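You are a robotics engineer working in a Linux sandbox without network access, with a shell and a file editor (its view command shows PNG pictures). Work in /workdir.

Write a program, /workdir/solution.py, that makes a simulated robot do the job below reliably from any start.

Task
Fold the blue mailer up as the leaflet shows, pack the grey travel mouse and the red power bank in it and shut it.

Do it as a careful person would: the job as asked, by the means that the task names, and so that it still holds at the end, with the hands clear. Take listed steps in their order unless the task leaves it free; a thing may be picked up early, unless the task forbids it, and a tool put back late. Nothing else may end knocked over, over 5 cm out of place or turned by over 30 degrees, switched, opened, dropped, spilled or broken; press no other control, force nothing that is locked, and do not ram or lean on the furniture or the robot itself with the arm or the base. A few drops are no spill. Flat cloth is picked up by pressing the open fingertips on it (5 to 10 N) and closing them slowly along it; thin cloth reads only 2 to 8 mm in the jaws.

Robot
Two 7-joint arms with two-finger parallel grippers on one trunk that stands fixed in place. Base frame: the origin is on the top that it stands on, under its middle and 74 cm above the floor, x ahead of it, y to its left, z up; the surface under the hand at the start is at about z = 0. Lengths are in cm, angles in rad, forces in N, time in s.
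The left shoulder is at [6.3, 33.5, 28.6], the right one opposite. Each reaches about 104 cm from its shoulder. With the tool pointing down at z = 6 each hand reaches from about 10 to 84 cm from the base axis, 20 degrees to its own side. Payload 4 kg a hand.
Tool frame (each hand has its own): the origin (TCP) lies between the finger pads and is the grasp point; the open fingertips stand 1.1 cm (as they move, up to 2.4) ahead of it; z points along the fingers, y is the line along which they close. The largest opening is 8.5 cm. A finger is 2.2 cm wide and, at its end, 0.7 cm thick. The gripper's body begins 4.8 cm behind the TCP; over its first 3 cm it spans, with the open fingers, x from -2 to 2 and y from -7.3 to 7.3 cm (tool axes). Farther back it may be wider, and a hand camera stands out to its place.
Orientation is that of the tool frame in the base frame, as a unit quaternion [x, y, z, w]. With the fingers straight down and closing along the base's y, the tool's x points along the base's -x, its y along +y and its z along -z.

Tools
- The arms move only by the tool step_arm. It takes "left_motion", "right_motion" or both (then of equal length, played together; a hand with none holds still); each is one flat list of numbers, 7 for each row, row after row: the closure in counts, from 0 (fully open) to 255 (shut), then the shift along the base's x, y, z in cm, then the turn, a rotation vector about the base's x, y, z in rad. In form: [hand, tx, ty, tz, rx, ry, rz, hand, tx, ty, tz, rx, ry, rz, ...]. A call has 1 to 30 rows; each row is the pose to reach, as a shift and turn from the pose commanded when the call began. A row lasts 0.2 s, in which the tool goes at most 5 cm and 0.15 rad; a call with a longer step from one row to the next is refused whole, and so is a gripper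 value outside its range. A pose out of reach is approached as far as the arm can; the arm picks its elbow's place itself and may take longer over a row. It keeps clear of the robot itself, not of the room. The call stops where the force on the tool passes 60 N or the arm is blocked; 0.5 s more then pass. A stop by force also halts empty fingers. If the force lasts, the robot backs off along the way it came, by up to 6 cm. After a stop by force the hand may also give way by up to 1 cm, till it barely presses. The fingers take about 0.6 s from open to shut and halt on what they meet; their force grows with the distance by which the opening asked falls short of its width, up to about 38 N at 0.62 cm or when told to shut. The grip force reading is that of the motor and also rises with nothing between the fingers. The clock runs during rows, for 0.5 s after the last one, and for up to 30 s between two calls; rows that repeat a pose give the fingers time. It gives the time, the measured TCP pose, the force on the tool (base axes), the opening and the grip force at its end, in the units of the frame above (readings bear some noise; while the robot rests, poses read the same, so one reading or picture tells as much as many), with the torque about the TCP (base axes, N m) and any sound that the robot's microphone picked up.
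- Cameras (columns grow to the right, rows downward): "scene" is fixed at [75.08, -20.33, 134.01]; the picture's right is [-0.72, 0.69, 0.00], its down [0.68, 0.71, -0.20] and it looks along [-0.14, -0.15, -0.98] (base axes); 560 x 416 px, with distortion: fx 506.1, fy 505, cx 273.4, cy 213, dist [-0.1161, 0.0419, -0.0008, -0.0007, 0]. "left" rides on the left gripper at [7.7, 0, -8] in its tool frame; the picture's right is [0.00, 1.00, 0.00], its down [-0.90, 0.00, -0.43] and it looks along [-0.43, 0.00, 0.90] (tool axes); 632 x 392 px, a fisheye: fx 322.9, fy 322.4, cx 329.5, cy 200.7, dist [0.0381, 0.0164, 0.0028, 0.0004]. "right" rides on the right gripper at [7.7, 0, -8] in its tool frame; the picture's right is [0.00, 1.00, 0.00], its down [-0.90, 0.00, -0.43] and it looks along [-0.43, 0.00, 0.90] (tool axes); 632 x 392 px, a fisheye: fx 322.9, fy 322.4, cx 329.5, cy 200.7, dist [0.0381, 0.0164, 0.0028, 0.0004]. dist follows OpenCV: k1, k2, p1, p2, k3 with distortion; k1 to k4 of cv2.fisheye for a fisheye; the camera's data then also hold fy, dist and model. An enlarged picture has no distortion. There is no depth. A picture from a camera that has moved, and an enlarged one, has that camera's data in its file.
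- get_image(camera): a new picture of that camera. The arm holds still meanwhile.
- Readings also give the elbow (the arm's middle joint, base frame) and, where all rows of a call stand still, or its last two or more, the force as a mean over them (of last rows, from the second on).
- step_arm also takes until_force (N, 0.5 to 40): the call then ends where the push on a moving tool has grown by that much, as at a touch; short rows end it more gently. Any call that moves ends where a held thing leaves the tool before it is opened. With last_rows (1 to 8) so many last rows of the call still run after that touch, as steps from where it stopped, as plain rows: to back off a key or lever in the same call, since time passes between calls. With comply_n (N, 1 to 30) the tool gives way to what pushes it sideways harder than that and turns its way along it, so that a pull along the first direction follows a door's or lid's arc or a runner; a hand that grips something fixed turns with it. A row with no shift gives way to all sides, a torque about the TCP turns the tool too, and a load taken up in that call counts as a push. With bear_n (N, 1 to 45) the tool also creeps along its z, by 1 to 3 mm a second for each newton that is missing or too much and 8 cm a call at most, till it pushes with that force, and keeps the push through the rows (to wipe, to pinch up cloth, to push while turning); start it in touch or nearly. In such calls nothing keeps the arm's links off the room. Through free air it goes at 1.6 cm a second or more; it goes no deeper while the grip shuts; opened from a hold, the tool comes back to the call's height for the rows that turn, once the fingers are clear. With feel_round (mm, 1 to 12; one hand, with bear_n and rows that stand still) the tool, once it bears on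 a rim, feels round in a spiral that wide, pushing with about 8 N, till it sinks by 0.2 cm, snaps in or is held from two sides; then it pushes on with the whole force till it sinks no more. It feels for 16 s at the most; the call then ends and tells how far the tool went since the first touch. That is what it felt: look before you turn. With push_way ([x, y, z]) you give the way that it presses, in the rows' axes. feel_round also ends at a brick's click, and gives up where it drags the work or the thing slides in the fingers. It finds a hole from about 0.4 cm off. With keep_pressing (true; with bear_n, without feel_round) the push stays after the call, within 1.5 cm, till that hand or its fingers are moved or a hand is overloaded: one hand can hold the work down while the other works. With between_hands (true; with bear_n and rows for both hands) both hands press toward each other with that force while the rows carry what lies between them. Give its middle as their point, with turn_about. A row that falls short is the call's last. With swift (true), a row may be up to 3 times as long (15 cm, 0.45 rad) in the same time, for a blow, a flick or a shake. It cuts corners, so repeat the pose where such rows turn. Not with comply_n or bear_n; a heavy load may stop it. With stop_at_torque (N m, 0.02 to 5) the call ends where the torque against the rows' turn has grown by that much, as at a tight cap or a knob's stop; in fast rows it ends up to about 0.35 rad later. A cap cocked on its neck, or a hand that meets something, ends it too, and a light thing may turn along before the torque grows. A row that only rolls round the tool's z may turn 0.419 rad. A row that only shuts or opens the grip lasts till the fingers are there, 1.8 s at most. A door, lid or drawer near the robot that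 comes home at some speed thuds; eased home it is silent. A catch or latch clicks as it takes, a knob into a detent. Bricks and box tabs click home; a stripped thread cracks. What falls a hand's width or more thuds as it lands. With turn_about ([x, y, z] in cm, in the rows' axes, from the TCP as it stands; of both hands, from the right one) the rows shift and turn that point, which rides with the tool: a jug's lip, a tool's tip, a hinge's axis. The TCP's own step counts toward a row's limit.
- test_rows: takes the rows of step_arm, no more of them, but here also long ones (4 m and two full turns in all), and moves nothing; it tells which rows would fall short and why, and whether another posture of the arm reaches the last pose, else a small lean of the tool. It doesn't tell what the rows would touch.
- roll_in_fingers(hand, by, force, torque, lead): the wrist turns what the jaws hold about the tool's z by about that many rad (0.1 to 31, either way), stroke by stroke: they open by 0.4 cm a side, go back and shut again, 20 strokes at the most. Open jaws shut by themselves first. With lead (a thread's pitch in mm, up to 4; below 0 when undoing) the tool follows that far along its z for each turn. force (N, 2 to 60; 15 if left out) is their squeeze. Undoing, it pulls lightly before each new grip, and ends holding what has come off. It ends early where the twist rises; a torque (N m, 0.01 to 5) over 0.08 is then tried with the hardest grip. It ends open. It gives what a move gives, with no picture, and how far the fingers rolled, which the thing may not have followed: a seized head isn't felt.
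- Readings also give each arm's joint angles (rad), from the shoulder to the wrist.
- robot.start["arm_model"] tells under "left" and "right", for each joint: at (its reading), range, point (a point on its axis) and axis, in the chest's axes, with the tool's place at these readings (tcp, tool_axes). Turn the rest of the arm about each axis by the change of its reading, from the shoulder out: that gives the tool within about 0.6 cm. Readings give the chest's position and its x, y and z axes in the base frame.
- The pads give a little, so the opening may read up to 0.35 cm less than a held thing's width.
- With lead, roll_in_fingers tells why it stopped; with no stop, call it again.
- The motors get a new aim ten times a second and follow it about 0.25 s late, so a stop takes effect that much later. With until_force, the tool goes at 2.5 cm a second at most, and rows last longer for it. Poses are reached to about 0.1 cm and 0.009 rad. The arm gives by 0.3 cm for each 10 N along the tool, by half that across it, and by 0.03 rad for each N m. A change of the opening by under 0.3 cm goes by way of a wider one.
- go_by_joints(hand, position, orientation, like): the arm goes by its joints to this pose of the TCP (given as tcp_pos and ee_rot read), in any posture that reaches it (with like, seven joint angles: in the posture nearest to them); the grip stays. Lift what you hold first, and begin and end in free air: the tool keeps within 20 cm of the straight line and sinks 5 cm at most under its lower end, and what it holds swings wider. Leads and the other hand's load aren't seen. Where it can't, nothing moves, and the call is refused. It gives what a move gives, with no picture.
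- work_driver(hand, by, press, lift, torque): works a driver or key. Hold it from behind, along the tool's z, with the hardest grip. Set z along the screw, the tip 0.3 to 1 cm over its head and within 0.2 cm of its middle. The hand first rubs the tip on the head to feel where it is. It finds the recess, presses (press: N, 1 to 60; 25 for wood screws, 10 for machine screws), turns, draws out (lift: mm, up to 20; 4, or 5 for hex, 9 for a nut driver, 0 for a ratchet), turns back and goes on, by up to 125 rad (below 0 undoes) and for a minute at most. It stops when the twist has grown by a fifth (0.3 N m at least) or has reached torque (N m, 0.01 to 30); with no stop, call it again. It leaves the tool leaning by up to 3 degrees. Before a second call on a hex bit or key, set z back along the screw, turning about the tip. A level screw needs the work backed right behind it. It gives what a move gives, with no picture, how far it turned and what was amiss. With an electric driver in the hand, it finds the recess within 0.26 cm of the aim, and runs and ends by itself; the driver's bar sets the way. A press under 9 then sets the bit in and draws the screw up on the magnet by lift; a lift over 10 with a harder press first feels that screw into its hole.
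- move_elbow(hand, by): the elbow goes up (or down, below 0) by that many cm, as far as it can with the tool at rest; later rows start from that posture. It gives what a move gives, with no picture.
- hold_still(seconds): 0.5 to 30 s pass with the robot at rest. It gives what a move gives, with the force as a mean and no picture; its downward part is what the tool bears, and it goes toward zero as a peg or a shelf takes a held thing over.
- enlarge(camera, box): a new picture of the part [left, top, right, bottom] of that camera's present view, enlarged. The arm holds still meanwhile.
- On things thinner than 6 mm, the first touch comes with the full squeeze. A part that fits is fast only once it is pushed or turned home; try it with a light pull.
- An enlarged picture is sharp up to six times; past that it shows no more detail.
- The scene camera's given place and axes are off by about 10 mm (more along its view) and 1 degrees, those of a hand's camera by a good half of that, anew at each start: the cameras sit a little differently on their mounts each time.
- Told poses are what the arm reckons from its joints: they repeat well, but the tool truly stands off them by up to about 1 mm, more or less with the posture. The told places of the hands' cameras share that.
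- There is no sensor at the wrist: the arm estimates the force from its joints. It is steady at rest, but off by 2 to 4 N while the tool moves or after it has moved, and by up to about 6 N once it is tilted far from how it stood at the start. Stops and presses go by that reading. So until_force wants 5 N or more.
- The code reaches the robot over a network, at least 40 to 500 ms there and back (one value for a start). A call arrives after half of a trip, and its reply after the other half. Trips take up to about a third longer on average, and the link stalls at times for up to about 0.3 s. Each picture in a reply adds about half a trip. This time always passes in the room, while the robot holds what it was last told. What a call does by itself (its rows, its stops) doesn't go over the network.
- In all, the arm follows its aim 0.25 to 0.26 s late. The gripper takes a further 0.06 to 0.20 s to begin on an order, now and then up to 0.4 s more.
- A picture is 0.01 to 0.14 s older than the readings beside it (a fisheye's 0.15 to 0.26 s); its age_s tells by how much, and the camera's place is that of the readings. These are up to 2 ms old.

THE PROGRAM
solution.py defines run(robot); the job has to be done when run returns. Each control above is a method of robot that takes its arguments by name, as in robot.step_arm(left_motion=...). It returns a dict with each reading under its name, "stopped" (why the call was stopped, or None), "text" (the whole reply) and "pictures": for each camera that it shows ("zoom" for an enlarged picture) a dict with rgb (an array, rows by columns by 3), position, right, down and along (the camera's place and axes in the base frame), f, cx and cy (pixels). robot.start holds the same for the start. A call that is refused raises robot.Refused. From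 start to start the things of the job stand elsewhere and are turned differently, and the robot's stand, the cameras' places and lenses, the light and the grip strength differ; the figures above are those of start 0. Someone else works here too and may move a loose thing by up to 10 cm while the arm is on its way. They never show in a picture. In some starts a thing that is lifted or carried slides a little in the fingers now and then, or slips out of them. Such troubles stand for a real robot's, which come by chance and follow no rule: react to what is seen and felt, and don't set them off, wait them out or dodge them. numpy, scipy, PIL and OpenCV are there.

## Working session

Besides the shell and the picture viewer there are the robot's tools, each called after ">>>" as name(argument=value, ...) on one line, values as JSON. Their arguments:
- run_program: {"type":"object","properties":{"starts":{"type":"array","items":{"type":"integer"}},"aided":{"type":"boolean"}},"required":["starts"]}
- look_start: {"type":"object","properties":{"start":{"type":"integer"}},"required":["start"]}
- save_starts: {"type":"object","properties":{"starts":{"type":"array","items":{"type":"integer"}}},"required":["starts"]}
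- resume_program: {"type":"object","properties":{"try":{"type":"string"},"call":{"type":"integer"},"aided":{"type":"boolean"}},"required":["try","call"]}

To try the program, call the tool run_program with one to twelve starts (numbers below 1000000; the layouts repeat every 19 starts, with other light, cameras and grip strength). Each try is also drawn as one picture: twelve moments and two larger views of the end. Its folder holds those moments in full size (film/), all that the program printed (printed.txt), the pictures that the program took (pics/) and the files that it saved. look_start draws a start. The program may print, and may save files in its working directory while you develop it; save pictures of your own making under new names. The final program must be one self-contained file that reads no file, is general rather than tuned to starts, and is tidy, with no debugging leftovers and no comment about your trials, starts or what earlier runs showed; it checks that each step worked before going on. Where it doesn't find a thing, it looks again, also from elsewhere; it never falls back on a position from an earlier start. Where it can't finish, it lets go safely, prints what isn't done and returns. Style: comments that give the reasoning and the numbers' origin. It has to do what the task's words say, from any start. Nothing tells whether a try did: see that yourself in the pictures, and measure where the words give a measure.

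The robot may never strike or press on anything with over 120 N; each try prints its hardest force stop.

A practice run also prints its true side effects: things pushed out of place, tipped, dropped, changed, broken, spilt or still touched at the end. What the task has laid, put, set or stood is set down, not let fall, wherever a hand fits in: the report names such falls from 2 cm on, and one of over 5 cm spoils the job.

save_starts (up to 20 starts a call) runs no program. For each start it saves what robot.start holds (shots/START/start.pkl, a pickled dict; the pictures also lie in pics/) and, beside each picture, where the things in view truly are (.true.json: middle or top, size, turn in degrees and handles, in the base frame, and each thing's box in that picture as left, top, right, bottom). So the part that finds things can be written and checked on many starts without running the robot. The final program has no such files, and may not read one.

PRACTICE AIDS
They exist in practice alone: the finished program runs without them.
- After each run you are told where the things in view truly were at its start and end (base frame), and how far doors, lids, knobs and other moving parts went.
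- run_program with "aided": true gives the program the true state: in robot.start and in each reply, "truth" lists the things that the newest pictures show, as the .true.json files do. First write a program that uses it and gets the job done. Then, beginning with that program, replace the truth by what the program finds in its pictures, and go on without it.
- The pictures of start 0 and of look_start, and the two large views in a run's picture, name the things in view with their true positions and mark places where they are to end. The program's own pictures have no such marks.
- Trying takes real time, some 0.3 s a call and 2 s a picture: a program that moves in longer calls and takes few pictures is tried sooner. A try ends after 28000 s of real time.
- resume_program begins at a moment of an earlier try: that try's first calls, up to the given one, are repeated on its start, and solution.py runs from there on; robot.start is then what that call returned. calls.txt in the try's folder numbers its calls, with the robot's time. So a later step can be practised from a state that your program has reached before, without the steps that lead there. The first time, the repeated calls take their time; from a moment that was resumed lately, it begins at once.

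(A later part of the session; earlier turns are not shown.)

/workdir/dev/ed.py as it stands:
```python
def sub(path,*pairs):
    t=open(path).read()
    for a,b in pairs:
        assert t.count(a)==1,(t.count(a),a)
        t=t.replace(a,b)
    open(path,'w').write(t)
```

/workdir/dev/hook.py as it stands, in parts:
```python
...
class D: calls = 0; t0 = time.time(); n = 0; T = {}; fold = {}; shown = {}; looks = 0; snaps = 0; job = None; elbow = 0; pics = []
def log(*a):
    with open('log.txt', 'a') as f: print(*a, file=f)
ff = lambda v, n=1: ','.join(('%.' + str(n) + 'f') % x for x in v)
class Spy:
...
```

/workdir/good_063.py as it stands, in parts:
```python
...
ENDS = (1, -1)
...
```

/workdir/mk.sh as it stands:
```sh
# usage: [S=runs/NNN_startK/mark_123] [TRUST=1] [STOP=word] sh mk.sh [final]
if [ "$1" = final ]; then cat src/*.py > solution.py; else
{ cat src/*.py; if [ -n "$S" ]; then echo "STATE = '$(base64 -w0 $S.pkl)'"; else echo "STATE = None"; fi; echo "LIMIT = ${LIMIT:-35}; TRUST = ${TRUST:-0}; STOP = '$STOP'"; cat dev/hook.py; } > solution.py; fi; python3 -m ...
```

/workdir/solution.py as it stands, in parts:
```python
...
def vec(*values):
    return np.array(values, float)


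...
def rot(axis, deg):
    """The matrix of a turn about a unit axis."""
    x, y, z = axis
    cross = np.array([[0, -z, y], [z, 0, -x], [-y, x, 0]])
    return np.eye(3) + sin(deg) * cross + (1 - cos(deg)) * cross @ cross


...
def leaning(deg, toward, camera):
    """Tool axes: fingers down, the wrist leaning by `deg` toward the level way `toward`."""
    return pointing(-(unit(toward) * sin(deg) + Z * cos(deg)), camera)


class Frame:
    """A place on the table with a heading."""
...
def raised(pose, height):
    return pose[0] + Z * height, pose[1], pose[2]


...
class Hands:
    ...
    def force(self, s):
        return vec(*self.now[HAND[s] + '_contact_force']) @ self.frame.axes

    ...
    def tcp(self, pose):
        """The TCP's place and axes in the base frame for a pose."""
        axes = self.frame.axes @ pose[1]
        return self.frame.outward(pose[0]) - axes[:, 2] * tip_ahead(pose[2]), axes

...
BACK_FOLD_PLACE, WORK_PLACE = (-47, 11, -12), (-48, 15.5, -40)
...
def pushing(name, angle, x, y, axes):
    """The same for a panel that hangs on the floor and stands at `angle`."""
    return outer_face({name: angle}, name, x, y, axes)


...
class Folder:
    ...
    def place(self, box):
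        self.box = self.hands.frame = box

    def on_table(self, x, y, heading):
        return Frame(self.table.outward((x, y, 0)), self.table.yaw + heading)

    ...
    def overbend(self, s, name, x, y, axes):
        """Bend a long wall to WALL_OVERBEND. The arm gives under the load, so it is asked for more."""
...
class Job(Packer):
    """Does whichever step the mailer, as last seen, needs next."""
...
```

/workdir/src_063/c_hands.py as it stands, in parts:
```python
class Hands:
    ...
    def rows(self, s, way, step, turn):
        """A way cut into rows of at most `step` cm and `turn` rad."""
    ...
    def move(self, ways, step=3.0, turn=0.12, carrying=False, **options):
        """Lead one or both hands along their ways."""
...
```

```bash
cd /workdir; cat src/c_hands.py; grep -h -B1 -A1 "left the tool" runs/05[7-9]*/log.txt runs/06*/log.txt | cut -c1-150 | grep -v "^--" | awk '/left the tool/{print; getline; print}' | head -90
```

```text
class Hands:
    """Moves the hands. A pose is (fingertips' middle, tool axes, opening), given in `frame`."""

    def __init__(self, robot):
        self.robot, self.now, self.frame = robot, robot.start, Frame()
        self.arms = {s: Arm(robot.start, HAND[s]) for s in ENDS}
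        # step_arm takes shifts from the pose last commanded, so that pose is kept track of.
        self.aim = {s: self.measured(s) for s in ENDS}
        self.gap = {s: min(FULL, self.opening(s)) for s in ENDS}
        self.clicks = 0

    def measured(self, s):
        return vec(*self.now[HAND[s] + '_tcp_pos']), Rotation.from_quat(self.now[HAND[s] + '_ee_rot']).as_matrix()

    def opening(self, s):
        return self.now[HAND[s] + '_finger_gap']

    def joints(self, s):
        return vec(*self.now[HAND[s] + '_joint angles'])

    def force(self, s):
        return vec(*self.now[HAND[s] + '_contact_force']) @ self.frame.axes

    def pose(self, s, measured=False):
        tcp, axes = self.measured(s) if measured else self.aim[s]
        return self.frame.inward(tcp + axes[:, 2] * tip_ahead(self.gap[s])), self.frame.axes.T @ axes, self.gap[s]

    def tcp(self, pose):
        """The TCP's place and axes in the base frame for a pose."""
        axes = self.frame.axes @ pose[1]
        return self.frame.outward(pose[0]) - axes[:, 2] * tip_ahead(pose[2]), axes

    def balls(self):
        return np.vstack([self.arms[s].balls(self.joints(s), min(FULL, self.opening(s))) for s in ENDS])

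    def call(self, control, **arguments):
        try:
            self.now = getattr(self.robot, control)(**arguments)
        except self.robot.Refused as refusal:
            raise Trouble(f'{control} was refused: {refusal}') from refusal
        self.clicks += sum(line.count('click') for line in self.now['text'].splitlines()
                           if line.startswith('heard'))
        return self.now['stopped']

    def rows(self, s, way, step, turn):
        """A way cut into rows of at most `step` cm and `turn` rad."""
        rows, (tip, axes, gap) = [], self.pose(s)
        for next_tip, next_axes, next_gap in way:
            shift, swing = vec(*next_tip) - tip, turn_between(axes, next_axes)
            count = math.ceil(max(np.linalg.norm(shift) / step, np.linalg.norm(swing) / turn,
                                  abs(next_gap - gap) / 2.5, 0.5) - 1e-6)
            rows += [(tip + shift * t, Rotation.from_rotvec(swing * t).as_matrix() @ axes,
                      gap + (next_gap - gap) * t) for t in np.arange(1, count + 1) / count]
            tip, axes, gap = rows[-1]
        return rows

    def motion(self, s, poses):
        """Poses as the rows of step_arm, which count from the pose last commanded."""
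        (from_tcp, from_axes), motion = self.aim[s], []
        for pose in poses:
            tcp, axes = self.tcp(pose)
            motion += [round(255 * (1 - pose[2] / FULL)), *(tcp - from_tcp), *turn_between(from_axes, axes)]
        return {HAND[s] + '_motion': [float(x) for x in motion]}

    def move(self, ways, step=3.0, turn=0.12, carrying=False, **options):
        """Lead one or both hands along their ways."""
        if -1 in ways:
            self.keep_elbow_up()
        rows = {s: self.rows(s, way, step, turn) for s, way in ways.items()}
        resumed = 0
        while any(rows.values()):
            count, motions = min(30, max(map(len, rows.values()))), {}
            for s in rows:
                part = (rows[s] + (rows[s][-1:] or [self.pose(s)]) * count)[:count]
                motions.update(self.motion(s, part))
                self.aim[s], self.gap[s] = self.tcp(part[-1]), part[-1][2]
            stopped = self.call('step_arm', **motions, **options)
            astray = [s for s in rows if self.astray(s)]
            for s in ENDS:
                if stopped or s in astray or (s in rows and 'bear_n' in options):
                    self.aim[s] = self.measured(s)
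            # A row that is out of reach ends the call too, though that doesn't count as a stop.
            ended = stopped or astray and re.search('out of reach.*|$', self.now['text']).group()
            if not ended:
                rows = {s: rows[s][count:] for s in rows}
                continue
            row = re.search(r'rows? (\d+)', ended)
            done = min(count, int(row.group(1)) if row else count) - 1
            for s in rows:
                self.gap[s] = rows[s][min(done, len(rows[s]) - 1)][2] if rows[s] else self.gap[s]
            # Card that slides off a finger counts as a lost load; that does no harm.
            harmless = not stopped or ('left the tool' in stopped and not carrying)
            resumed += 1
            if not harmless or resumed > 5:
                raise Trouble(ended.split(';')[0])
            # Rows that are out of reach come in stretches, so the next one is left out too.
            rows = {s: self.rows(s, rows[s][done:] if stopped else rows[s][done + 2:] or rows[s][done + 1:], step, turn)
                    for s in rows}

    def astray(self, s):
        """Whether a hand is farther from its aim than its give (0.03 cm a newton) explains.

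        The robot's own aim has then changed too: a row fell short, or a press had been kept up.
        """
        (tcp, axes), (aim, aim_axes) = self.measured(s), self.aim[s]
        load = np.linalg.norm(self.force(s))
        return (np.linalg.norm(tcp - aim) > 0.3 + 0.06 * load
                or np.linalg.norm(turn_between(axes, aim_axes)) > 0.03 + 0.006 * load)

    def keep_elbow_up(self):
        """The right elbow tends to swing out behind, toward the partition at the table's back."""
        arm = self.arms[-1]
        if math.degrees(arm.swivel(arm.forward(self.joints(-1))[2])) < -22:
            self.call('move_elbow', hand=HAND[-1], by=6)

    def travel(self, s, pose, swivel=0):
        """Go to a pose in free air and take the elbow-up posture there, as rows let it drift."""
        arm, (tcp, axes) = self.arms[s], self.tcp(pose)
        angles = arm.posture(tcp, axes, swivel)
        if angles is None or arm.room(angles) < 0:
            raise Trouble(f'the {HAND[s]} arm has no posture for the pose wanted')
        stopped = self.call('go_by_joints', hand=HAND[s], position=tcp.tolist(), like=angles.tolist(),
                            orientation=Rotation.from_matrix(axes).as_quat().tolist())
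        self.aim[s] = self.measured(s)
        if stopped:
            self.aim[-s] = self.measured(-s)
            raise Trouble(stopped.split(';')[0])

    def settle(self, poses):
        """Lead the hands to poses in free air; an arm whose posture has drifted gets a fresh one."""
        try:
            self.move({s: [pose] for s, pose in poses.items()}, step=4, turn=0.14)
        except Trouble as trouble:
            if 'out of reach' not in str(trouble):
                raise
            # Rows don't unwind a wrist that is at its joints' ends.
            for s, pose in poses.items():
                self.travel(s, raised(pose, 6))
            self.move({s: [pose] for s, pose in poses.items()})
        for s, pose in poses.items():
            angles = self.arms[s].posture(*self.tcp(pose), 0)
            if (angles is not None and self.arms[s].room(angles) > 3
                    and np.abs(angles - self.joints(s)).max() > math.radians(45)):
                self.travel(s, pose)


    >> stopped in row 3 (left hand): the held thing left the tool; the commanded pose is now the measured one
  148 roll_wall:54  M16.8,1.7,0.2 y+2 t0 |L 10.1,0.2,16.3 F-2,1,-3 g1.9 s25 r32
    >> stopped in row 3 (left hand): the held thing left the tool; the commanded pose is now the measured one
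  194 roll_wall:54  M0.6,-0.0,0.2 y+0 t0 |L 9.9,-0.0,16.9 F-1,-0,-2 g1.9 s26 r32
    >> stopped in row 8 (left hand): the held thing left the tool; the commanded pose is now the measured one
  37 carry:5 lfe=-9 fw=62 M-10.0,-2.2,0.2 y+10 t0 |L 0.6,-10.4,8.1 F0,-1,2 g0.0 s61 r42
    >> stopped in row 3 (right hand): the held thing left the tool; the commanded pose is now the measured one
  94 fold_ears:17  |R -11.8,-0.5,13.9 F-3,-0,1 g4.0 s-4 r45
    >> stopped in row 6 (left hand): the held thing left the tool; the commanded pose is now the measured one
  136 roll_wall:30 bw=68 lfe=82 lbe=83 low=49 lwt=-13 liw=0 fw=74 rfe=83 rbe=83 M13.3,0.1,0.2 y-0 t0 |R -8.2,-0.0,5.2 F-2,-1,4 g4.8 s6 r40
    >> stopped in row 3 (left hand): the held thing left the tool; the commanded pose is now the measured one
  72 fold_ears:17  |L 12.1,-0.4,13.9 F2,1,1 g4.0 s28 r51
    >> stopped in row 3 (right hand): the held thing left the tool; the commanded pose is now the measured one
  86 fold_ears:17  |R -11.9,-0.4,13.9 F-2,-1,-2 g4.0 s-7 r47
    >> stopped in row 5 (left hand): the held thing left the tool; the commanded pose is now the measured one
  129 roll_wall:30 bw=74 lbe=85 rfe=82 rbe=84 rwt=1 fw=72 low=62 lwt=-12 liw=2 lfe=78 M14.1,0.3,0.8 y+1 t3 |R -8.6,-0.0,2.5 F-1,-1,0 g2.9 s13 r31
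    >> stopped in row 3 (left hand): the held thing left the tool; the commanded pose is now the measured one
  191 roll_wall:54  |L 10.0,0.1,16.8 F-0,-0,-1 g1.9 s29 r32
    >> stopped in row 3 (right hand): the held thing left the tool; the commanded pose is now the measured one
  85 fold_ears:17  |R -11.9,-0.4,13.9 F1,1,-2 g4.0 s-3 r45
    >> stopped in row 6 (left hand): the held thing left the tool; the commanded pose is now the measured one
  229 roll_wall:30 fw=72 bw=75 lfe=82 lbe=84 rfe=83 rbe=86 low=55 lwt=-14 liw=1 M11.5,0.5,0.2 y+1 t0 |R -8.2,0.0,5.1 F-1,2,-0 g4.8 s11 r40
    >> stopped in row 3 (left hand): the held thing left the tool; the commanded pose is now the measured one
  97 fold_ears:17  M2.1,-2.3,0.2 y+12 t0 |L 12.0,-0.4,13.9 F-0,-0,-0 g4.0 s33 r50
    >> stopped in row 3 (right hand): the held thing left the tool; the commanded pose is now the measured one
  154 fold_ears:17  M-1.1,-0.5,0.2 y+3 t0 |R -12.0,-0.4,14.0 F2,1,-1 g4.0 s-7 r47
    >> stopped in row 3 (right hand): the held thing left the tool; the commanded pose is now the measured one
  168 fold_ears:17  M-2.1,-2.3,0.2 y-9 t0 |R -11.9,-0.4,14.0 F-0,2,0 g4.0 s-8 r48
    >> stopped in row 3 (right hand): the held thing left the tool; the commanded pose is now the measured one
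  85 fold_ears:17  |R -12.0,-0.4,13.9 F2,2,0 g4.0 s-5 r46
    >> stopped in row 3 (left hand): the held thing left the tool; the commanded pose is now the measured one
  144 fold_ears:17  M2.2,-0.3,0.2 y-0 t0 |L 12.1,-0.4,13.8 F0,-2,-2 g4.0 s29 r49
    >> stopped in row 3 (left hand): the held thing left the tool; the commanded pose is now the measured one
  176 fold_ears:17  M2.1,-0.1,0.2 y-1 t0 |L 12.0,-0.4,13.9 F1,-2,0 g4.1 s29 r45
    >> stopped in row 3 (left hand): the held thing left the tool; the commanded pose is now the measured one
  85 fold_ears:17  M2.1,1.5,0.2 y-0 t0 |L 12.1,-0.4,13.8 F-3,1,1 g4.0 s22 r48
    >> stopped in row 3 (right hand): the held thing left the tool; the commanded pose is now the measured one
  110 fold_front:13  M-0.4,3.4,0.2 y+11 t0 |R 3.0,3.8,11.8 F2,-1,1 g8.5 s-11 r11 |L 8.1,-13.8,13.7 F-2,2,2 g0.0 s49 r35
    >> stopped in row 3 (right hand): the held thing left the tool; the commanded pose is now the measured one
  141 fold_ears:17 rfe=80 |R -11.9,-0.4,14.0 F4,-0,-0 g4.0 s-6 r45
    >> stopped in row 9 (left hand): the held thing left the tool; the commanded pose is now the measured one
  35 carry:5 fw=61 lfe=-7 M-5.4,-0.4,0.5 y+7 t3 |L 3.5,-9.1,8.1 F-1,3,-0 g0.0 s20 r53
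    >> stopped in row 3 (right hand): the held thing left the tool; the commanded pose is now the measured one
  93 fold_ears:17  |R -11.9,-0.4,14.0 F2,0,0 g4.0 s-3 r44
    >> stopped in row 6 (left hand): the held thing left the tool; the commanded pose is now the measured one
  135 roll_wall:30 bw=71 rfe=83 rbe=85 row=18 fw=73 lbe=84 low=48 lfe=81 lwt=-14 liw=-3 M13.8,0.2,0.2 y-1 t0 |R -8.3,-0.1,5.1 F0,0,1 g4.8 s7 r43
    >> stopped in row 3 (left hand): the held thing left the tool; the commanded pose is now the measured one
  208 roll_wall:54 rfe=82 M0.4,0.1,0.2 y-0 t0 |L 10.0,0.1,16.9 F-2,1,-1 g1.8 s29 r33
    >> stopped in row 3 (left hand): the held thing left the tool; the commanded pose is now the measured one
  50 fold_back:34  M0.6,0.2,0.2 y+4 t0 |L 17.1,0.1,13.9 F-1,-0,-1 g6.0 s12 r12
    >> stopped in row 3 (left hand): the held thing left the tool; the commanded pose is now the measured one
  73 fold_ears:19  |L 12.1,-0.4,13.8 F1,-1,-1 g4.0 s20 r48
    >> stopped in row 3 (right hand): the held thing left the tool; the commanded pose is now the measured one
  87 fold_ears:19 rfe=82 |R -11.9,-0.3,14.0 F1,1,-1 g4.0 s-5 r45
    >> stopped in row 3 (left hand): the held thing left the tool; the commanded pose is now the measured one
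  142 roll_wall:57 row=29 M0.6,0.1,0.2 y+1 t0 |L 9.8,-0.1,17.0 F-0,-1,-0 g1.9 s22 r32
    >> stopped in row 3 (left hand): the held thing left the tool; the commanded pose is now the measured one
  49 fold_back:34  M0.2,0.9,0.3 y+0 t0 |L 17.1,0.1,13.9 F-1,-0,2 g6.0 s18 r12
    >> stopped in row 3 (left hand): the held thing left the tool; the commanded pose is now the measured one
  69 fold_back:34 fw=67 M0.3,0.8,0.6 y+1 t1 |L 17.1,0.1,14.1 F-2,1,0 g6.0 s26 r13
    >> stopped in row 3 (left hand): the held thing left the tool; the commanded pose is now the measured one
  89 fold_back:34 rfe=-13 M0.0,1.2,0.8 y+2 t1 |L 17.0,0.0,14.0 F-2,0,2 g6.0 s-15 r11
    >> stopped in row 3 (left hand): the held thing left the tool; the commanded pose is now the measured one
  49 fold_back:34  M0.6,0.4,0.2 y+4 t0 |L 17.1,-0.1,13.9 F-1,2,-2 g6.0 s20 r12
    >> stopped in row 3 (right hand): the held thing left the tool; the commanded pose is now the measured one
  85 fold_ears:19 rfe=83 |R -12.0,-0.4,13.9 F0,-3,0 g4.0 s-5 r46
    >> stopped in row 3 (left hand): the held thing left the tool; the commanded pose is now the measured one
  51 fold_back:34  M0.6,0.4,0.2 y+4 t0 |L 17.1,0.0,13.9 F1,-1,3 g6.0 s12 r12
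    >> stopped in row 3 (right hand): the held thing left the tool; the commanded pose is now the measured one
  87 fold_ears:19  |R -12.0,-0.5,14.0 F-2,0,-0 g4.0 s-6 r46
    >> stopped in row 3 (left hand): the held thing left the tool; the commanded pose is now the measured one
  142 roll_wall:57 rbe=84 row=28 M0.5,-0.1,0.2 y+2 t0 |L 10.1,0.2,16.5 F-0,1,-3 g1.9 s22 r32
    >> stopped in row 3 (left hand): the held thing left the tool; the commanded pose is now the measured one
  50 fold_back:34  M0.7,0.4,0.2 y+4 t0 |L 17.1,-0.0,13.9 F2,-0,-0 g6.0 s12 r13
    >> stopped in row 3 (left hand): the held thing left the tool; the commanded pose is now the measured one
  73 fold_ears:19 lfe=84 |L 12.0,-0.4,13.9 F1,0,1 g4.0 s24 r49
    >> stopped in row 3 (right hand): the held thing left the tool; the commanded pose is now the measured one
  87 fold_ears:19 rfe=82 |R -12.0,-0.4,14.0 F1,-1,-1 g4.0 s-6 r43
    >> stopped in row 10 (right hand): the held thing left the tool; the commanded pose is now the measured one
  135 roll_wall:31 lwt=98 liw=56 |R -8.7,0.1,2.6 F-2,-2,-1 g2.8 s14 r30
    >> stopped in row 3 (left hand): the held thing left the tool; the commanded pose is now the measured one
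  49 fold_back:34  M0.5,0.4,0.2 y+3 t0 |L 17.1,0.0,14.0 F-0,-0,1 g6.0 s29 r13
    >> stopped in row 10 (right hand): the held thing left the tool; the commanded pose is now the measured one
  174 roll_wall:31 low=89 row=12 lwt=46 liw=108 |R -8.6,0.0,2.6 F-4,-3,2 g2.9 s20 r32
    >> stopped in row 3 (left hand): the held thing left the tool; the commanded pose is now the measured one
  48 fold_back:34  M0.6,0.4,0.2 y+4 t0 |L 17.0,0.0,14.0 F-3,1,-1 g6.0 s22 r13
    >> stopped in row 3 (left hand): the held thing left the tool; the commanded pose is now the measured one
  71 fold_ears:19  |L 12.0,-0.3,13.8 F-3,-0,-0 g4.1 s3 r49
    >> stopped in row 3 (right hand): the held thing left the tool; the commanded pose is now the measured one
  85 fold_ears:19  |R -12.0,-0.5,14.0 F-1,1,-0 g4.0 s-6 r46
```

```bash
cd /workdir; sed -n 328,600p src/f_fold.py; grep -n "keep_pressing\|bear_n\|until_force" src/*.py; grep -c "left the tool" runs/06[01]*/log.txt | tr '\n' ' '
```

```text
    @staticmethod
    def raising(s, angles):
        """Poses that push a side flap up. The fingers stay near its end till it is steep: lower
        down, its end would catch on the knuckle and bend the inner wall the wrong way."""
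        return [pushing(('outer', s), angle, s * np.interp(angle, (65, 78, 86, 92), (20.5, 19, 18, 17)), 0,
                        leaning(min(70, 25 + 1.5 * angle), s * X, -Y)) for angle in angles]

    def raise_flap(self, s):
        """The other hand tips the mailer by its front wall, so that hand s gets under its flap."""
        axes = leaning(50, s * X, -Y)
        self.move({s: [(vec(s * 26, 0, 16), axes, 0), (vec(s * 26, 0, 1.2), axes, 0)]})
        grip, far = self.pinch_front(-s), vec(-s * END_X, 0, 0)
        self.move({-s: [swung(grip, far, Y, -s * 3), swung(raised(grip, 0.7), far, Y, -s * 6)]}, step=1)
        self.move({s: [(vec(s * 20.8, 0, 1.2), axes, 0)]}, step=1.5)
        self.move({-s: [raised(grip, -0.5)]}, step=0.7)
        self.move({s: self.raising(s, (18, 30, 45, 65, 78, 86, 92))}, step=1)
        self.move({s: self.raising(s, (78, 65, 45, 28)) + [(vec(s * 25, 0, 5), leaning(65, s * X, -Y), 0)]}, step=1.5)
        self.move({s: [(vec(s * 26, 0, 17), axes, 0)], -s: [grip]})
        self.release_front(-s, grip)
        self.lifted.add(s)
        self.look({('outer', s): 42})

    # ---- step 5: the inner walls

    def press_ears(self, s):
        """Hand s presses its two ears down. That stands both long walls up, and pins the mailer.

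        An ear meets the floor with its wall at 92 degrees, where the lid's wing is in the way of the
        wall that is rolled. So the back finger lets its ear back to about 88. Gives the way off.
        """
        def on_ears(wall, depth):
            # The fingers follow a point of the ears' top edges, 1.15 cm short of their corners.
            _, y, z = spot({('wall', 1): wall, ('ear', 1, 1): 90}, ('ear', 1, 1), 13.6, 10.93)
            # Under the lid's weight the back wall lags, which puts its ear 0.1 cm a degree farther out.
            out = np.interp(wall, (first, 92), (0.1 * lag, 0))
            return (vec(s * 9.8, out / 2, z - depth), leaning(np.interp(wall, (78, 92), (0, 9)), -Y, -s * X),
                    min(FULL, 2 * (y - 0.7) + out))

        def check(height, wall=90):
            if self.hands.pose(s, measured=True)[0][2] < height or wall < 68:
                self.least_ear[s] = 75
                raise Trouble('an ear slipped from under the fingers')

        first = wall = float(np.clip((self.fold['wall', 1] + self.fold['wall', -1]) / 2, 60, 85))
        lag = np.clip(wall - self.fold['wall', 1], 0, 6)
        self.move({s: [on_ears(wall, -11), on_ears(wall, -3), on_ears(wall, -0.6)]}, step=2)
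        self.move({s: [on_ears(wall, -0.6)] * 6}, bear_n=10)
        self.move({s: [on_ears(angle, np.interp(angle, (78, 92), (0.3, 0.6)))
                       for angle in (*np.linspace(wall, 92, 5)[1:], 92)]}, step=0.5)
        self.move({s: [self.hands.pose(s)] * 4}, bear_n=20)
        # On both ears the fingertips stand 4.3 to 4.5 cm high, on one alone at most 3.7.
        check(3.95)

        def ease(share):
            tip, axes, gap = self.hands.pose(s)
            self.move({s: [(tip + share * vec(0, 0.3, 0.15), rot(X, 5 * share) @ axes, gap + 0.6 * share)] * 5},
                      bear_n=20, keep_pressing=True)

        ease(1)
        ease(1)
        self.look({('wall', -1): 90, ('wall', 1): 88}, stand_back=False)
        if self.fold['wall', 1] > 91:
            ease(0.5)
        check(3.85, min(self.fold['wall', 1], self.fold['wall', -1]))
        return [raised(self.hands.pose(s), 6), on_ears(92, -12)]

    def ease_front(self, s):
        """Hand s, which presses its ears down, lets the front wall back by about 4 degrees.

        The inner wall fits between the long walls only if they lean in by less than 2 degrees. The
        front finger rises by 0.5 cm, of which 0.2 only unload it; the back one hardly moves.
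        """
        tip, axes, gap = self.hands.pose(s, measured=True)
        short = 0.3
        for _ in range(7):
            self.move({s: [(self.hands.pose(s)[0] + Z * max(short, 0.15), rot(X, -4.5) @ axes, gap)] * 2})
            short = tip[2] + 0.3 - self.hands.pose(s, measured=True)[0][2]
            if short < 0.06:
                break

    def roll_wall(self, s):
        """Hand s stands its flap up and rolls the inner wall over the ears till the tabs click in."""
        def rolling(top, inner, out, lean):
            # One finger keeps the outer wall upright; the other pushes the inner wall, `out` cm
            # from its crease. Starting near the crease makes the top's crease give first.
            fold = {('outer', s): 90, ('top', s): top, ('inner', s): inner}
            finger = spot(fold, ('inner', s), s * (INNER_X + out), 0, 0)
            gap = max(1.2, (10.05 - s * finger[0]) / cos(lean))
            return finger + gap / 2 * vec(s * cos(lean), 0, -sin(lean)), leaning(lean, s * X, -Y), gap

        def spanning(outer):
            finger = spot({('outer', s): outer}, ('outer', s), s * (END_X + 4.7), 0, -0.3)
            return finger + 4 * vec(-s * cos(60), 0, sin(60)), leaning(60, s * X, -Y), 8

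        first = -s not in self.latched
        let_go = self.press_ears(-s) if first else self.hold_end(-s)
        if self.fold['outer', s] < 15:
            self.ears_due.add(s)
            self.move({-s: let_go})
            raise Trouble('an ear holds the side flap down')
        parts = [((5, 0, 1.8, 72), (30, 0, 1.8, 65)), ((60, 0, 2, 55), (85, 5, 2.8, 40)),
                 ((95, 20, 3.3, 20), (95, 35, 4, 5), (92, 52, 4.3, 0), (90, 65, 4.4, 0))]
        axes = leaning(50, s * X, -Y)
        if self.fold['top', s] + self.fold['inner', s] < 45:
            self.move({s: [(vec(s * 26, 0, 16), axes, 0), (vec(s * 26, 0, 1.2), axes, 0)]})
            self.move({s: [(vec(s * 21.5, 0, 1.2), axes, 0)] + self.raising(s, (18, 30, 45, 65, 78, 86))}, step=1)
        else:
            # An inner wall that is bent already is taken between the open fingers. Its crease is
            # soft by now, so the finger bears right on it to turn the top over.
            self.move({s: [(vec(s * 26, 0, 16), axes, 0), (vec(s * 25, 0, 5), leaning(65, s * X, -Y), 0)]})
            self.move({s: [raised(spanning(15), 1.5)] + [spanning(angle) for angle in (30, 45, 60, 75, 88)]}, step=1)
            parts = [((45, 40, 1.5, 60), (65, 50, 0.9, 58)),
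                     ((80, 55, 0.6, 56), (100, 60, 0.5, 55), (100, 60, 0.5, 55),
                      (92, 60, 2.2, 32), (90, 62, 3.6, 12), (90, 65, 4.4, 0))]
        self.fold.update({('outer', s): 50, ('top', s): 20, ('inner', s): 20})
        for part in parts:
            if first and part is parts[-1]:
                self.ease_front(-s)
            self.move({s: [rolling(*how) for how in part]}, step=0.5)
            # The creases take up to 6 N. More, and the mailer is about to be shoved away.
            force = self.hands.force(s)
            if s * force[0] > 8.5 or force[2] > 25 or self.hands.opening(s) > self.hands.gap[s] + 1:
                raise Trouble('the inner wall jammed')
        # Squeezed by the tips, deep down, the tabs slide along the floor; a drag then seats them.
        both = self.hands.clicks + 2
        self.move({s: [astride(s, 1.3, gap) for gap in (2.9, 2.4, 1.9, 1.4, 0, 0, 0)]})
        if self.hands.opening(s) > 1.3:
            self.move({s: [astride(s, 1.3, 0)] * 4 + [astride(s, 1.6, 2.4)] * 2 + [astride(s, 1.3, 0)] * 6})
        if self.hands.opening(s) > 1.8:
            raise Trouble('the inner wall jammed')
        if self.hands.clicks < both:
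            self.drag(s)
        if self.hands.clicks < both:
            self.move({s: [astride(s, 1.3, 0), astride(s, 1.3, 1.4), astride(s, 1.3, 1.4)] + [astride(s, 2, 1.4)]
                       + [astride(s, 2, 0)] * 3}, step=1)
            self.drag(s)
        held = self.hands.clicks >= both
        if held:
            self.latched.add(s)
        self.leave_wall(s, press=held)
        self.move({-s: let_go})
        self.latched.discard(s)
        self.look({('outer', s): 90, ('top', s): 80, ('inner', s): 100} if held
                  else {('outer', s): 65, ('top', s): 50, ('inner', s): 65})
        # A wall that its tabs don't hold springs back to under 65 degrees.
        if self.fold['outer', s] > 76:
            self.latched.add(s)
            if self.hands.clicks < both:
                self.silent.add(s)
        else:
            self.fold.update({('top', s): 45, ('inner', s): 45})

    def drag(self, s):
        """Hand s, which squeezes its end wall, goes down it. The pads slip at 25 to 55 N, by the
        grip's strength; till they do, the arm gives by a good 0.03 cm a newton."""
        clicks, height = self.hands.clicks, self.hands.pose(s)[0][2] - 1.6
        for _ in range(3):
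            self.move({s: [astride(s, height, 0)]}, step=0.3)
            further = min(height + 0.9, 0.032 * (52 - np.linalg.norm(self.hands.force(s))))
            if further < 0.15 or self.hands.clicks >= clicks + 2:
                break
            height -= further

    def leave_wall(self, s, press):
        """Hand s lets go of its end wall, and maybe presses the wall's top down with its fingertips."""
        self.move({s: [astride(s, 1, 0)] * 3 + [astride(s, 1, 3)] * 2 + [astride(s, 8, 3 if press else 5)]})
        if press:
            self.move({s: [astride(s, 8, 0), astride(s, 8, 0), astride(s, WALL_TOP + 0.4, 0)]})
            self.move({s: [astride(s, WALL_TOP - 0.8, 0)]}, step=0.3)
        gap = self.hands.gap[s]
        self.move({s: [astride(s, 10, gap), (vec(s * 13, -3, 16), leaning(10, s * X, -Y), max(gap, 2.5))]})

    def press_home(self, s):
        """The tabs of a wall that stands, but didn't click, are only partly in: it is dragged and pressed again."""
        self.silent.discard(s)
        _, axes, _ = astride(s, 0, 0)
        self.move({s: [(vec(s * 13, -3, 16), leaning(10, s * X, -Y), 3.5), (vec(s * 9.5, 0, 9), axes, 3.5),
                       (vec(s * 9.5, 0, 1.6), axes, 3.5)] + [astride(s, 1.6, 0)] * 4})
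        self.drag(s)
        self.leave_wall(s, press=True)
        self.latched.discard(s)
        self.look({('outer', s): 90, ('top', s): 80, ('inner', s): 100})
        if self.fold['outer', s] > 76:
            self.latched.add(s)

    # ---- step 6: the lid's flaps

    def crease_tuck(self):
        """The left hand pinches the tuck flap from the side and turns it over."""
        def grip(angle, gap=0):
            fold = {**UPRIGHT, 'tuck': angle}
            flap = placed(fold)['tuck'][0]
            return spot(fold, 'tuck', 5.0, 26.3), pointing(flap @ rot(Z, 8) @ -X, flap @ -Y), gap

        let_go, now = self.hold_end(-1), max(0.0, self.fold['tuck'])
        self.move({1: [backed(grip(now, 4), 15)]})
        self.move({1: [grip(now, 4), grip(now), grip(now)]})
        self.move({1: [grip(angle) for angle in np.linspace(now, TUCK_OVERBEND, 12)]}, step=1)
        self.move({1: [grip(angle) for angle in (95, 80, 65, 55)]
                   + [grip(55, 3), grip(55, 3), backed(grip(55, 3), 15)]}, step=2)
        self.move({-1: let_go})
        self.look({'tuck': 55})
        if 35 < self.fold['tuck'] < 75:
            self.creased.add('tuck')

    def crease_wing(self, s):
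        """One open finger of hand s sweeps the wing round while the other backs the lid; then both
        press it flat. Let back slowly, it stays square to the lid."""
        wing, axes = ('wing', s), leaning(68, s * X, Z)

        def sweeping(angle, out=3.8):
            finger = spot({**UPRIGHT, wing: angle}, wing, s * (WING_X + out), 17.4, 0) + Y * 0.7 * max(0, cos(angle))
            gap = max(WALL_Y + CARD / 2 - finger[1], 0 if angle > 90 else 4.2)
            return finger + vec(s * 0.4 * sin(angle), gap / 2, 0), axes, gap

        let_go, (tip, _, gap) = self.hold_end(-s), sweeping(0)
        self.move({s: [(vec(s * 19, 3, 15), axes, gap), (vec(s * 17, 10, 13), axes, gap), (tip + 1.5 * Y, axes, gap)]})
        self.move({s: [sweeping(angle) for angle in range(0, 166, 15)]}, step=0.7)
        self.move({s: [(sweeping(180)[0] * (1, 0, 1) + Y * 5.8, axes, 0)] * 4})
        self.move({s: [sweeping(angle, 4.2) for angle in (165, 150, 135, 120, 110, 100, 95, 90, 85, 80)]}, step=0.5)
        tip, _, gap = sweeping(80)
        self.move({s: [backed((tip - 0.5 * Y, axes, gap + 1), 12)]})
        self.move({-s: let_go})
        self.look({wing: 90})
        if self.fold[wing] > 80:
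            self.creased.add(wing)

    # ---- step 7: the lid

    def shut_lid(self):
        """A fingertip of the right hand leads the tuck flap in behind the front wall, and the lid
        and its wings follow. The left hand stands behind the box, so that it can't slide away."""
        def leading(lid, tuck, lean=0, gap=6.5, behind=0.0):
            # At first the flap meets the fingertip's outer edge, later its pad's, 0.7 cm farther in.
            edge = 0.7 if lid + tuck < 90 else 0
            finger = spot({**UPRIGHT, 'lid': lid, 'tuck': tuck}, 'tuck', 0, TUCK_Y + 2.9 + edge, 0)
            finger += Y * (behind + edge)
            return finger + vec(0, cos(lean), sin(lean)) * gap / 2, leaning(lean, -Y, -X), gap

        def pressing(lid, gap, lean=0):
            finger = spot({**UPRIGHT, 'lid': lid}, 'lid', 0, TUCK_Y - 5, 0)
            return finger - vec(0, cos(lean), sin(lean)) * gap / 2, leaning(lean, -Y, -X), gap

        # Leaning like this, both fingertips are level with the back wall and the lid clears the hand.
        axes = pointing(vec(-0.54, -0.54, -0.64), vec(-0.35, 0.84, -0.41))
        stop = [(vec(*tip), axes, 5) for tip in ((14, 8, 30), (10, 14, 25), (0, 11, 3.6), (0, 7.2, 3.6))]
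        self.creased.discard('tuck')
        self.hands.travel(1, stop[0], 30)
        self.move({1: stop[1:]})
        lid = max(0.0, self.fold['lid'])
        start = leading(lid, min(45, self.fold['tuck']))
        self.move({-1: [(vec(-16, 2, 27), start[1], start[2]), raised(start, 4), raised(start, 0.5)]})
        self.move({-1: [leading(max(lid, angle), tuck) for angle, tuck
                        in ((0, 50), (0, 65), (5, 75), (12, 78), (20, 82), (33, 92))]}, step=0.7)
        self.move({-1: [leading(43, 105, 5, 6, 0.3)]
                   + [leading(lid, tuck, 10, 5.5, 0.7) for lid, tuck in ((52, 122), (60, 118), (67, 113))]
                   + [pressing(70, 5.2, 8), pressing(73, 6.5), pressing(80, 7), pressing(86, 7)]}, step=0.5)
        self.move({-1: [pressing(96, 7)]}, step=0.3)
        self.move({-1: [raised(pressing(90, 7), 6)]}, step=1)
        self.move({1: [stop[2], stop[1]], -1: [(vec(-12, -2, 22), start[1], 7)]})
        self.look({'lid': 90, 'tuck': 90})


src/c_hands.py:80:                if stopped or s in astray or (s in rows and 'bear_n' in options):
src/f_fold.py:374:        self.move({s: [on_ears(wall, -0.6)] * 6}, bear_n=10)
src/f_fold.py:377:        self.move({s: [self.hands.pose(s)] * 4}, bear_n=20)
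src/f_fold.py:384:                      bear_n=20, keep_pressing=True)
runs/060_start21/log.txt:2 runs/060_start40/log.txt:2 runs/060_start42/log.txt:1 runs/060_start43/log.txt:2 runs/060_start44/log.txt:4 runs/060_start45/log.txt:3 runs/060_start46/log.txt:4 runs/060_start47/log.txt:3 runs/060_start52/log.txt:10 runs/060_start54/log.txt:5 runs/060_start55/log.txt:2 runs/060_start56/log.txt:4 runs/061_start21/log.txt:2 runs/061_start23/log.txt:2 runs/061_start24/log.txt:2 runs/061_start42/log.txt:1 runs/061_start44/log.txt:3 runs/061_start45/log.txt:4 runs/061_start46/log.txt:2 runs/061_start47/log.txt:2 runs/061_start52/log.txt:3 runs/061_start54/log.txt:2 runs/061_start55/log.txt:2 runs/061_start56/log.txt:2 
```

```bash
cd /workdir/dev; python3 - <<'E'
from ed import sub
sub('../src/c_hands.py',
("""        resumed = 0
        while any(rows.values()):""","""        resting, resumed = {s: self.pose(s) for s in ENDS if s not in ways}, 0
        while any(rows.values()):"""),
("""            # Rows that are out of reach come in stretches""","""            # A stop takes the press off a resting hand as well, and that one may be holding the work
            # down. A hand that bears nothing is within 0.1 cm of its aim.
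            for s, pose in resting.items():
                if self.pose(s)[0][2] > pose[0][2] + 0.15:
                    self.move({s: [pose]}, step=0.5)
            # Rows that are out of reach come in stretches"""))
E
cd ..; diff src_063/c_hands.py src/c_hands.py; LIMIT=30 STOP=turning sh mk.sh
```

```text
70c70
<         resumed = 0
---
>         resting, resumed = {s: self.pose(s) for s in ENDS if s not in ways}, 0
95a96,100
>             # A stop takes the press off a resting hand as well, and that one may be holding the work
>             # down. A hand that bears nothing is within 0.1 cm of its aim.
>             for s, pose in resting.items():
>                 if self.pose(s)[0][2] > pose[0][2] + 0.15:
>                     self.move({s: [pose]}, step=0.5)
```

>>> run_program(starts=[78], aided=true)

```text
start 78: the program ran to its end; ended at 109 s after 53 calls; force stops 0; side effects: none; picture: runs/065_start78/film.png
truly, at the start (base frame, cm): blue mailer middle [58.8, -30.5, 0.2], turned 165.0 degrees; grey travel mouse middle [57.6, -68.4, 1.1], turned -164.0 degrees; blue mailer inside top [58.7, -30.9, 0.3], turned 165.0 degrees; red power bank middle [29.9, -32.5, 0.9], turned 162.0 degrees; leaflet middle [31.4, -67.6, 13.3], turned 138.0 degrees; blue mailer tuck flap middle [51.9, -56.1, 0.2], turned to -0.0 degrees (shut 90.0, open 0.0); blue mailer right lid wing middle [43.5, -45.1, 0.2], turned to 0.0 degrees (shut 90.0, open 0.0); blue mailer lid middle [54.1, -47.9, 0.2], turned to -0.0 degrees (shut 90.0, open 0.0); blue mailer right front ear middle [49.4, -18.8, 0.2], turned to -0.0 degrees (shut 90.0, open 0.0); dishcloth middle [15.9, 5.5, 1.6], its own corners [[14.9, -0.6, 0.2], [6.7, 1.9, 0.1], [20.9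, 16.9, 0.1], [30.6, 0.1, 0.1]], 33% lying open; blue mailer right inner wall middle [39.5, -25.4, 0.2], turned to 0.0 degrees (shut 90.0, open 0.0); blue mailer right wall top middle [42.9, -26.2, 0.2], turned to 0.0 degrees (shut 90.0, open 0.0); blue mailer left lid wing middle [64.8, -50.8, 0.2], turned to 0.0 degrees (shut 90.0, open 0.0); blue mailer right outer wall middle [46.2, -27.2, 0.2], turned to -0.0 degrees (shut 90.0, open 0.0); blue mailer back wall middle [56.4, -39.3, 0.2], turned to -0.0 degrees (shut 90.0, open 0.0); blue mailer right back ear middle [44.8, -36.0, 0.2], turned to 0.0 degrees (shut 90.0, open 0.0)
truly, at the end (base frame, cm): blue mailer middle [47.6, -17.8, 0.2], turned 128.0 degrees; grey travel mouse middle [57.6, -68.4, 1.1], turned -164.0 degrees; blue mailer inside top [47.3, -18.0, 0.3], turned 128.0 degrees; red power bank middle [29.9, -32.5, 0.9], turned 162.0 degrees; blue mailer left lid wing middle [47.1, -32.2, 11.8], turned to 0.1 degrees (shut 90.0, open 0.0); blue mailer right lid wing middle [33.5, -14.8, 11.8], turned to 0.0 degrees (shut 90.0, open 0.0); blue mailer right front ear middle [45.7, -3.9, 2.9], turned to -4.5 degrees (shut 90.0, open 0.0); blue mailer left front ear middle [60.7, -23.0, 2.9], turned to -4.7 degrees (shut 90.0, open 0.0); blue mailer left inner wall middle [59.9, -33.5, 0.2], turned to -0.0 degrees (shut 90.0, open 0.0); blue mailer right inner wall middle [35.4, -2.1, 0.3], turned to 1.2 degrees (shut 90.0, open 0.0); blue mailer left back ear middle [49.7, -31.5, 3.0], turned to -0.7 degrees (shut 90.0, open 0.0); blue mailer left wall top middle [57.8, -30.8, 0.2], turned to 0.0 degrees (shut 90.0, open 0.0); blue mailer right wall top middle [37.5, -4.8, 0.2], turned to 1.3 degrees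 (shut 90.0, open 0.0); blue mailer right back ear middle [34.8, -12.4, 3.0], turned to -1.3 degrees (shut 90.0, open 0.0); blue mailer tuck flap middle [38.5, -24.9, 19.9], turned to 0.5 degrees (shut 90.0, open 0.0); blue mailer right outer wall middle [39.6, -7.5, 0.2], turned to -0.0 degrees (shut 90.0, open 0.0)
truly, parts that move: blue mailer tuck flap turns from 90 (shut) to 0 (open) degrees: -0 at the start, -0 to 0.5 on the way, 0.5 at the end; blue mailer right lid wing turns from 90 (shut) to 0 (open) degrees: 0 at the start, 0 to 0 on the way, 0 at the end; blue mailer lid turns from 90 (shut) to 0 (open) degrees: -0 at the start, -0.1 to 8 on the way, 0.5 at the end; blue mailer right front ear turns from 90 (shut) to 0 (open) degrees: -0 at the start, -17.2 to -0 on the way, -4.5 at the end; blue mailer right inner wall turns from 90 (shut) to 0 (open) degrees: 0 at the start, 0 to 1.3 on the way, 1.2 at the end; blue mailer right wall top turns from 90 (shut) to 0 (open) degrees: 0 at the start, 0 to 2.9 on the way, 1.3 at the end; blue mailer left lid wing turns from 90 (shut) to 0 (open) degrees: 0 at the start, 0 to 0.1 on the way, 0.1 at the end; blue mailer right outer wall turns from 90 (shut) to 0 (open) degrees: -0 at the start, -0.1 to 4.4 on the way, -0 at the end
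stopped for practice
```

```bash
cd /workdir; sed -n '33,48p' runs/065_start78/log.txt | cut -c1-200; sh mk.sh final; md5sum solution.py
```

```text
  37 fold_back:15  M0.0,-0.3,9.5 y-0 t15 |R -4.9,25.6,5.7 F0,-2,-1 g0.0 s10 r12
  38 fold_back:16 bw=4 l=3 fw=103 M0.0,-0.1,1.2 y-0 t10 |L 3.4,-5.7,3.7 F1,-0,2 g0.3 s4 r39
  39 release_front:1 bw=2 fw=72 M0.7,1.2,1.4 y+1 t12 |L 7.0,-5.5,14.4 F1,-2,-1 g4.0 s11 r36
  40 fold_back:23  M0.7,1.2,1.4 y+1 t12 |L 14.7,1.4,5.1 F1,-0,-0 g6.1 s0 r5
  41 fold_back:24 bw=11 l=8 rbe=3 row=4 rwt=3 M0.7,0.8,1.5 y+3 t6 |L 14.6,1.3,1.1 F7,0,20 g6.1 s-0 r5
  42 fold_back:25 bw=100 rbe=-2 row=-0 M0.6,0.6,0.2 y+4 t0 |R -4.4,2.2,19.5 F-0,-1,-2 g0.0 s-1 r9
  43 fold_back:30 bw=122 l=1 M0.6,0.6,0.2 y+4 t0 |R -4.0,4.2,5.1 F1,1,1 g0.0 s4 r41
  44 fold_back:31 bw=137 rbe=-8 M0.5,0.5,0.2 y+4 t0 |R -4.0,2.8,4.4 F-0,4,1 g0.0 s4 r43
  45 overbend:9 bw=141 lbe=-8 M0.5,0.1,0.2 y+5 t0 |R -4.1,2.2,4.0 F-0,4,4 g0.0 s3 r44
  46 overbend:9 bw=142 rbe=-12 lbe=-11 M0.5,0.1,0.2 y+5 t0 |R -4.1,2.1,3.9 F-0,6,8 g0.0 s3 r44
  47 fold_back:33 bw=74 rbe=-1 lbe=-1 M0.5,0.1,0.2 y+5 t0 |R -22.0,9.0,14.0 F-1,0,-2 g0.0 s9 r19
    >> stopped in row 3 (left hand): the held thing left the tool; the commanded pose is now the measured one
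  49 fold_back:36  M0.6,0.1,0.2 y+5 t0 |L 17.1,-0.0,14.0 F1,1,-1 g6.0 s4 r12
  50 settle:3  M0.6,0.1,0.2 y+5 t0 |L 19.1,-3.0,22.0 F0,-0,-1 g4.0 s6 r25 |R -19.0,-3.0,22.0 F-0,-0,-1 g4.0 s8 r6
LOOK 53 [[181, 177], [185, 163], [178, 170]] 0.2s err -0.25,-0.11 y0.1 
STEP call 53 t109 elbow -11: turning the mailer to the arms
54ff902dddecfe7f91bf836e0cef9428  solution.py
```

```bash
cd /workdir; cp solution.py cand_066.py; sed -n '120,200p' dev/hook.py | cut -c1-260; python3 - <<'E'
import pickle,glob
print(sorted(glob.glob('runs/064_start78/*.pkl')))
E
sed -n '38,44p' runs/064_start78/calls.txt
```

```text
    return got
Thing.find = find
_next = Job.next_step
def next_step(self):
    n = _next(self); h = self.hands
    if self.box is not None:
        tb = true_box()
        if tb and not D.looks: log('survey err', ff(tb.inward(self.box.origin)[:2], 2), '%.1f' % wrapped(self.box.yaw - tb.yaw), 'edge', self.table and (ff(self.table.origin), round(self.table.yaw, 1)), {c: ff(x, 2) for c, x in self.eyes.fixes.items()})
        D.looks += 1
    log('STEP call %d t%.0f elbow %.0f: %s' % (D.n, h.now['time_s'], D.elbow, n and n[0])); D.elbow = 0
    keep = {k: v for k, v in self.__dict__.items() if k not in ('hands', 'eyes', 'move', 'mouse', 'bank')}
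    enc = lambda v: ('F', v.origin, v.yaw) if isinstance(v, Frame) else v
    pickle.dump(dict(n=D.n, job={k: enc(v) for k, v in keep.items()}, things=[(t.packed, [p and (p.origin, p.yaw) for p in (t.place, t.first_place)]) for t in (self.mouse, self.bank)], aim=h.aim, gap=h.gap, fixes=self.eyes.fixes, now={k: v for k, v in h.now.it
                     scene={k: v for k, v in D.first['pictures']['scene'].items() if k != 'rgb'}, size=D.first['pictures']['scene']['rgb'].shape, fold=D.fold), open('mark_%03d.pkl' % D.n, 'wb'))
    if n and STOP and STOP in n[0]: raise SystemExit
    return n
Job.next_step = next_step; Job.TRIES, Job.STEPS = 3, 30
def run(robot):
    spy = Spy(robot); D.first = robot.start
    if STATE:
        d = pickle.loads(base64.b64decode(STATE)); D.n = d['n']; D.fold = {**d['fold'], **D.fold}; D.looks = 1
        D.first = spy.start = {**d['now'], **d['model'], 'text': '', 'pictures': {'scene': {**d['scene'], 'rgb': np.full(d['size'], 128, np.uint8)}}}
    job = Job(spy)
    if STATE:
        job.__dict__.update({k: Frame(v[1], v[2]) if isinstance(v, tuple) and v[:1] == ('F',) else v for k, v in d['job'].items()})
        job.hands.aim, job.hands.gap, job.eyes.fixes = d['aim'], d['gap'], d['fixes']; job.place(job.box)
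        for t, (packed, ps) in zip((job.mouse, job.bank), d.get('things', [])): t.packed = packed; t.place, t.first_place = [p and Frame(*p) for p in ps]
        if job.clearing is None: job.clearing = Frame((55.2, -37.3), 103).outward((0, 6.5, 0))
        job.look()
    try: job.do()
    except SystemExit: print('stopped for practice')
['runs/064_start78/find_009.pkl', 'runs/064_start78/look_017.pkl', 'runs/064_start78/look_032.pkl', 'runs/064_start78/look_053.pkl', 'runs/064_start78/look_057.pkl', 'runs/064_start78/look_070.pkl', 'runs/064_start78/look_075.pkl', 'runs/064_start78/look_081.pkl', 'runs/064_start78/look_086.pkl', 'runs/064_start78/look_091.pkl', 'runs/064_start78/look_104.pkl', 'runs/064_start78/look_109.pkl', 'runs/064_start78/look_122.pkl', 'runs/064_start78/look_127.pkl', 'runs/064_start78/look_140.pkl', 'runs/064_start78/look_145.pkl', 'runs/064_start78/look_158.pkl', 'runs/064_start78/look_163.pkl', 'runs/064_start78/look_171.pkl', 'runs/064_start78/mark_000.pkl', 'runs/064_start78/mark_009.pkl', 'runs/064_start78/mark_017.pkl', 'runs/064_start78/mark_032.pkl']
38 77.3 s step_arm
39 79.9 s step_arm
40 82.1 s step_arm
41 85.4 s step_arm
42 87.3 s step_arm
43 91.5 s step_arm
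44 94.9 s step_arm
```

```bash
cd /workdir; S=runs/064_start78/mark_032 LIMIT=20 STOP=turning sh mk.sh; cat >> solution.py <<'E'

def run(robot):
    # resumed at the stopped call: its reply is handed to the first step_arm, the rest is real
    spy = Spy(robot); d = pickle.loads(base64.b64decode(STATE)); D.n = 41; D.fold = {**d['fold'], **D.fold}; D.looks = 1
    stopped = robot.start; log('start:', stopped.get('stopped'))
    D.first = spy.start = {**d['now'], **d['model'], 'text': '', 'pictures': {'scene': {**d['scene'], 'rgb': np.full(d['size'], 128, np.uint8)}}}
    job = Job(spy)
    job.__dict__.update({k: Frame(v[1], v[2]) if isinstance(v, tuple) and v[:1] == ('F',) else v for k, v in d['job'].items()})
    h = job.hands; job.eyes.fixes = d['fixes']; job.place(job.on_table(*BACK_FOLD_PLACE)); self = job
    wall = ('wall', 1); level = leaning(80, rot(Z, 5) @ -X, -Y)
    hold = (vec(14.7, 1.3, 0.1), leaning(50, X, -X), 6); above = (vec(17, 0, 14), leaning(40, X, -X), 6)
    h.now = stopped; h.gap = {1: 6, -1: 0}; h.aim = {1: h.tcp(hold), -1: h.tcp((vec(-5, 25.5, 5.7), level, 0))}
    log('left at the stop', ff(h.pose(1, True)[0], 2), ff(h.force(1)))
    real = h.call
    def fake(control, **k):
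        h.call = real; D.n += 1; h.now = stopped
        return stopped.get('stopped') or 'stopped in row 7 (left hand): the held thing left the tool; x'
    h.call = fake
    self.move({-1: [pushing(wall, angle, -5, 25.5, level) for angle in (30, 45, 60)]
               + [pushing(wall, angle, -4.5, 25.5, leaning(lean, -X, -Y))
                  for angle, lean in ((75, 75), (90, 70), (105, 65))]}, step=1.5)
    steep = leaning(55, rot(Z, -30) @ -X, rot(Z, -30) @ -Y)
    self.move({-1: [pushing(wall, 118, -4, 24, steep), pushing(wall, 122, -4, 11, steep)]}, step=1.5)
    self.move({-1: [pushing(wall, angle, -4, 11, steep) for angle in (130, 140)]}, step=0.7)
    self.overbend(-1, wall, -4, 11, steep)
    self.move({-1: [pushing(wall, 140, -4, 11, steep), pushing(wall, 122, -4, 11, steep),
                    pushing(wall, 110, -6, 16, steep), (vec(-14, 11, 12), steep, 0), (vec(-22, 9, 14), steep, 0)]}, step=1.5)
    self.move({1: [raised(hold, 5), above]})
E
python3 -m py_compile solution.py
```

```text
(no output)
```

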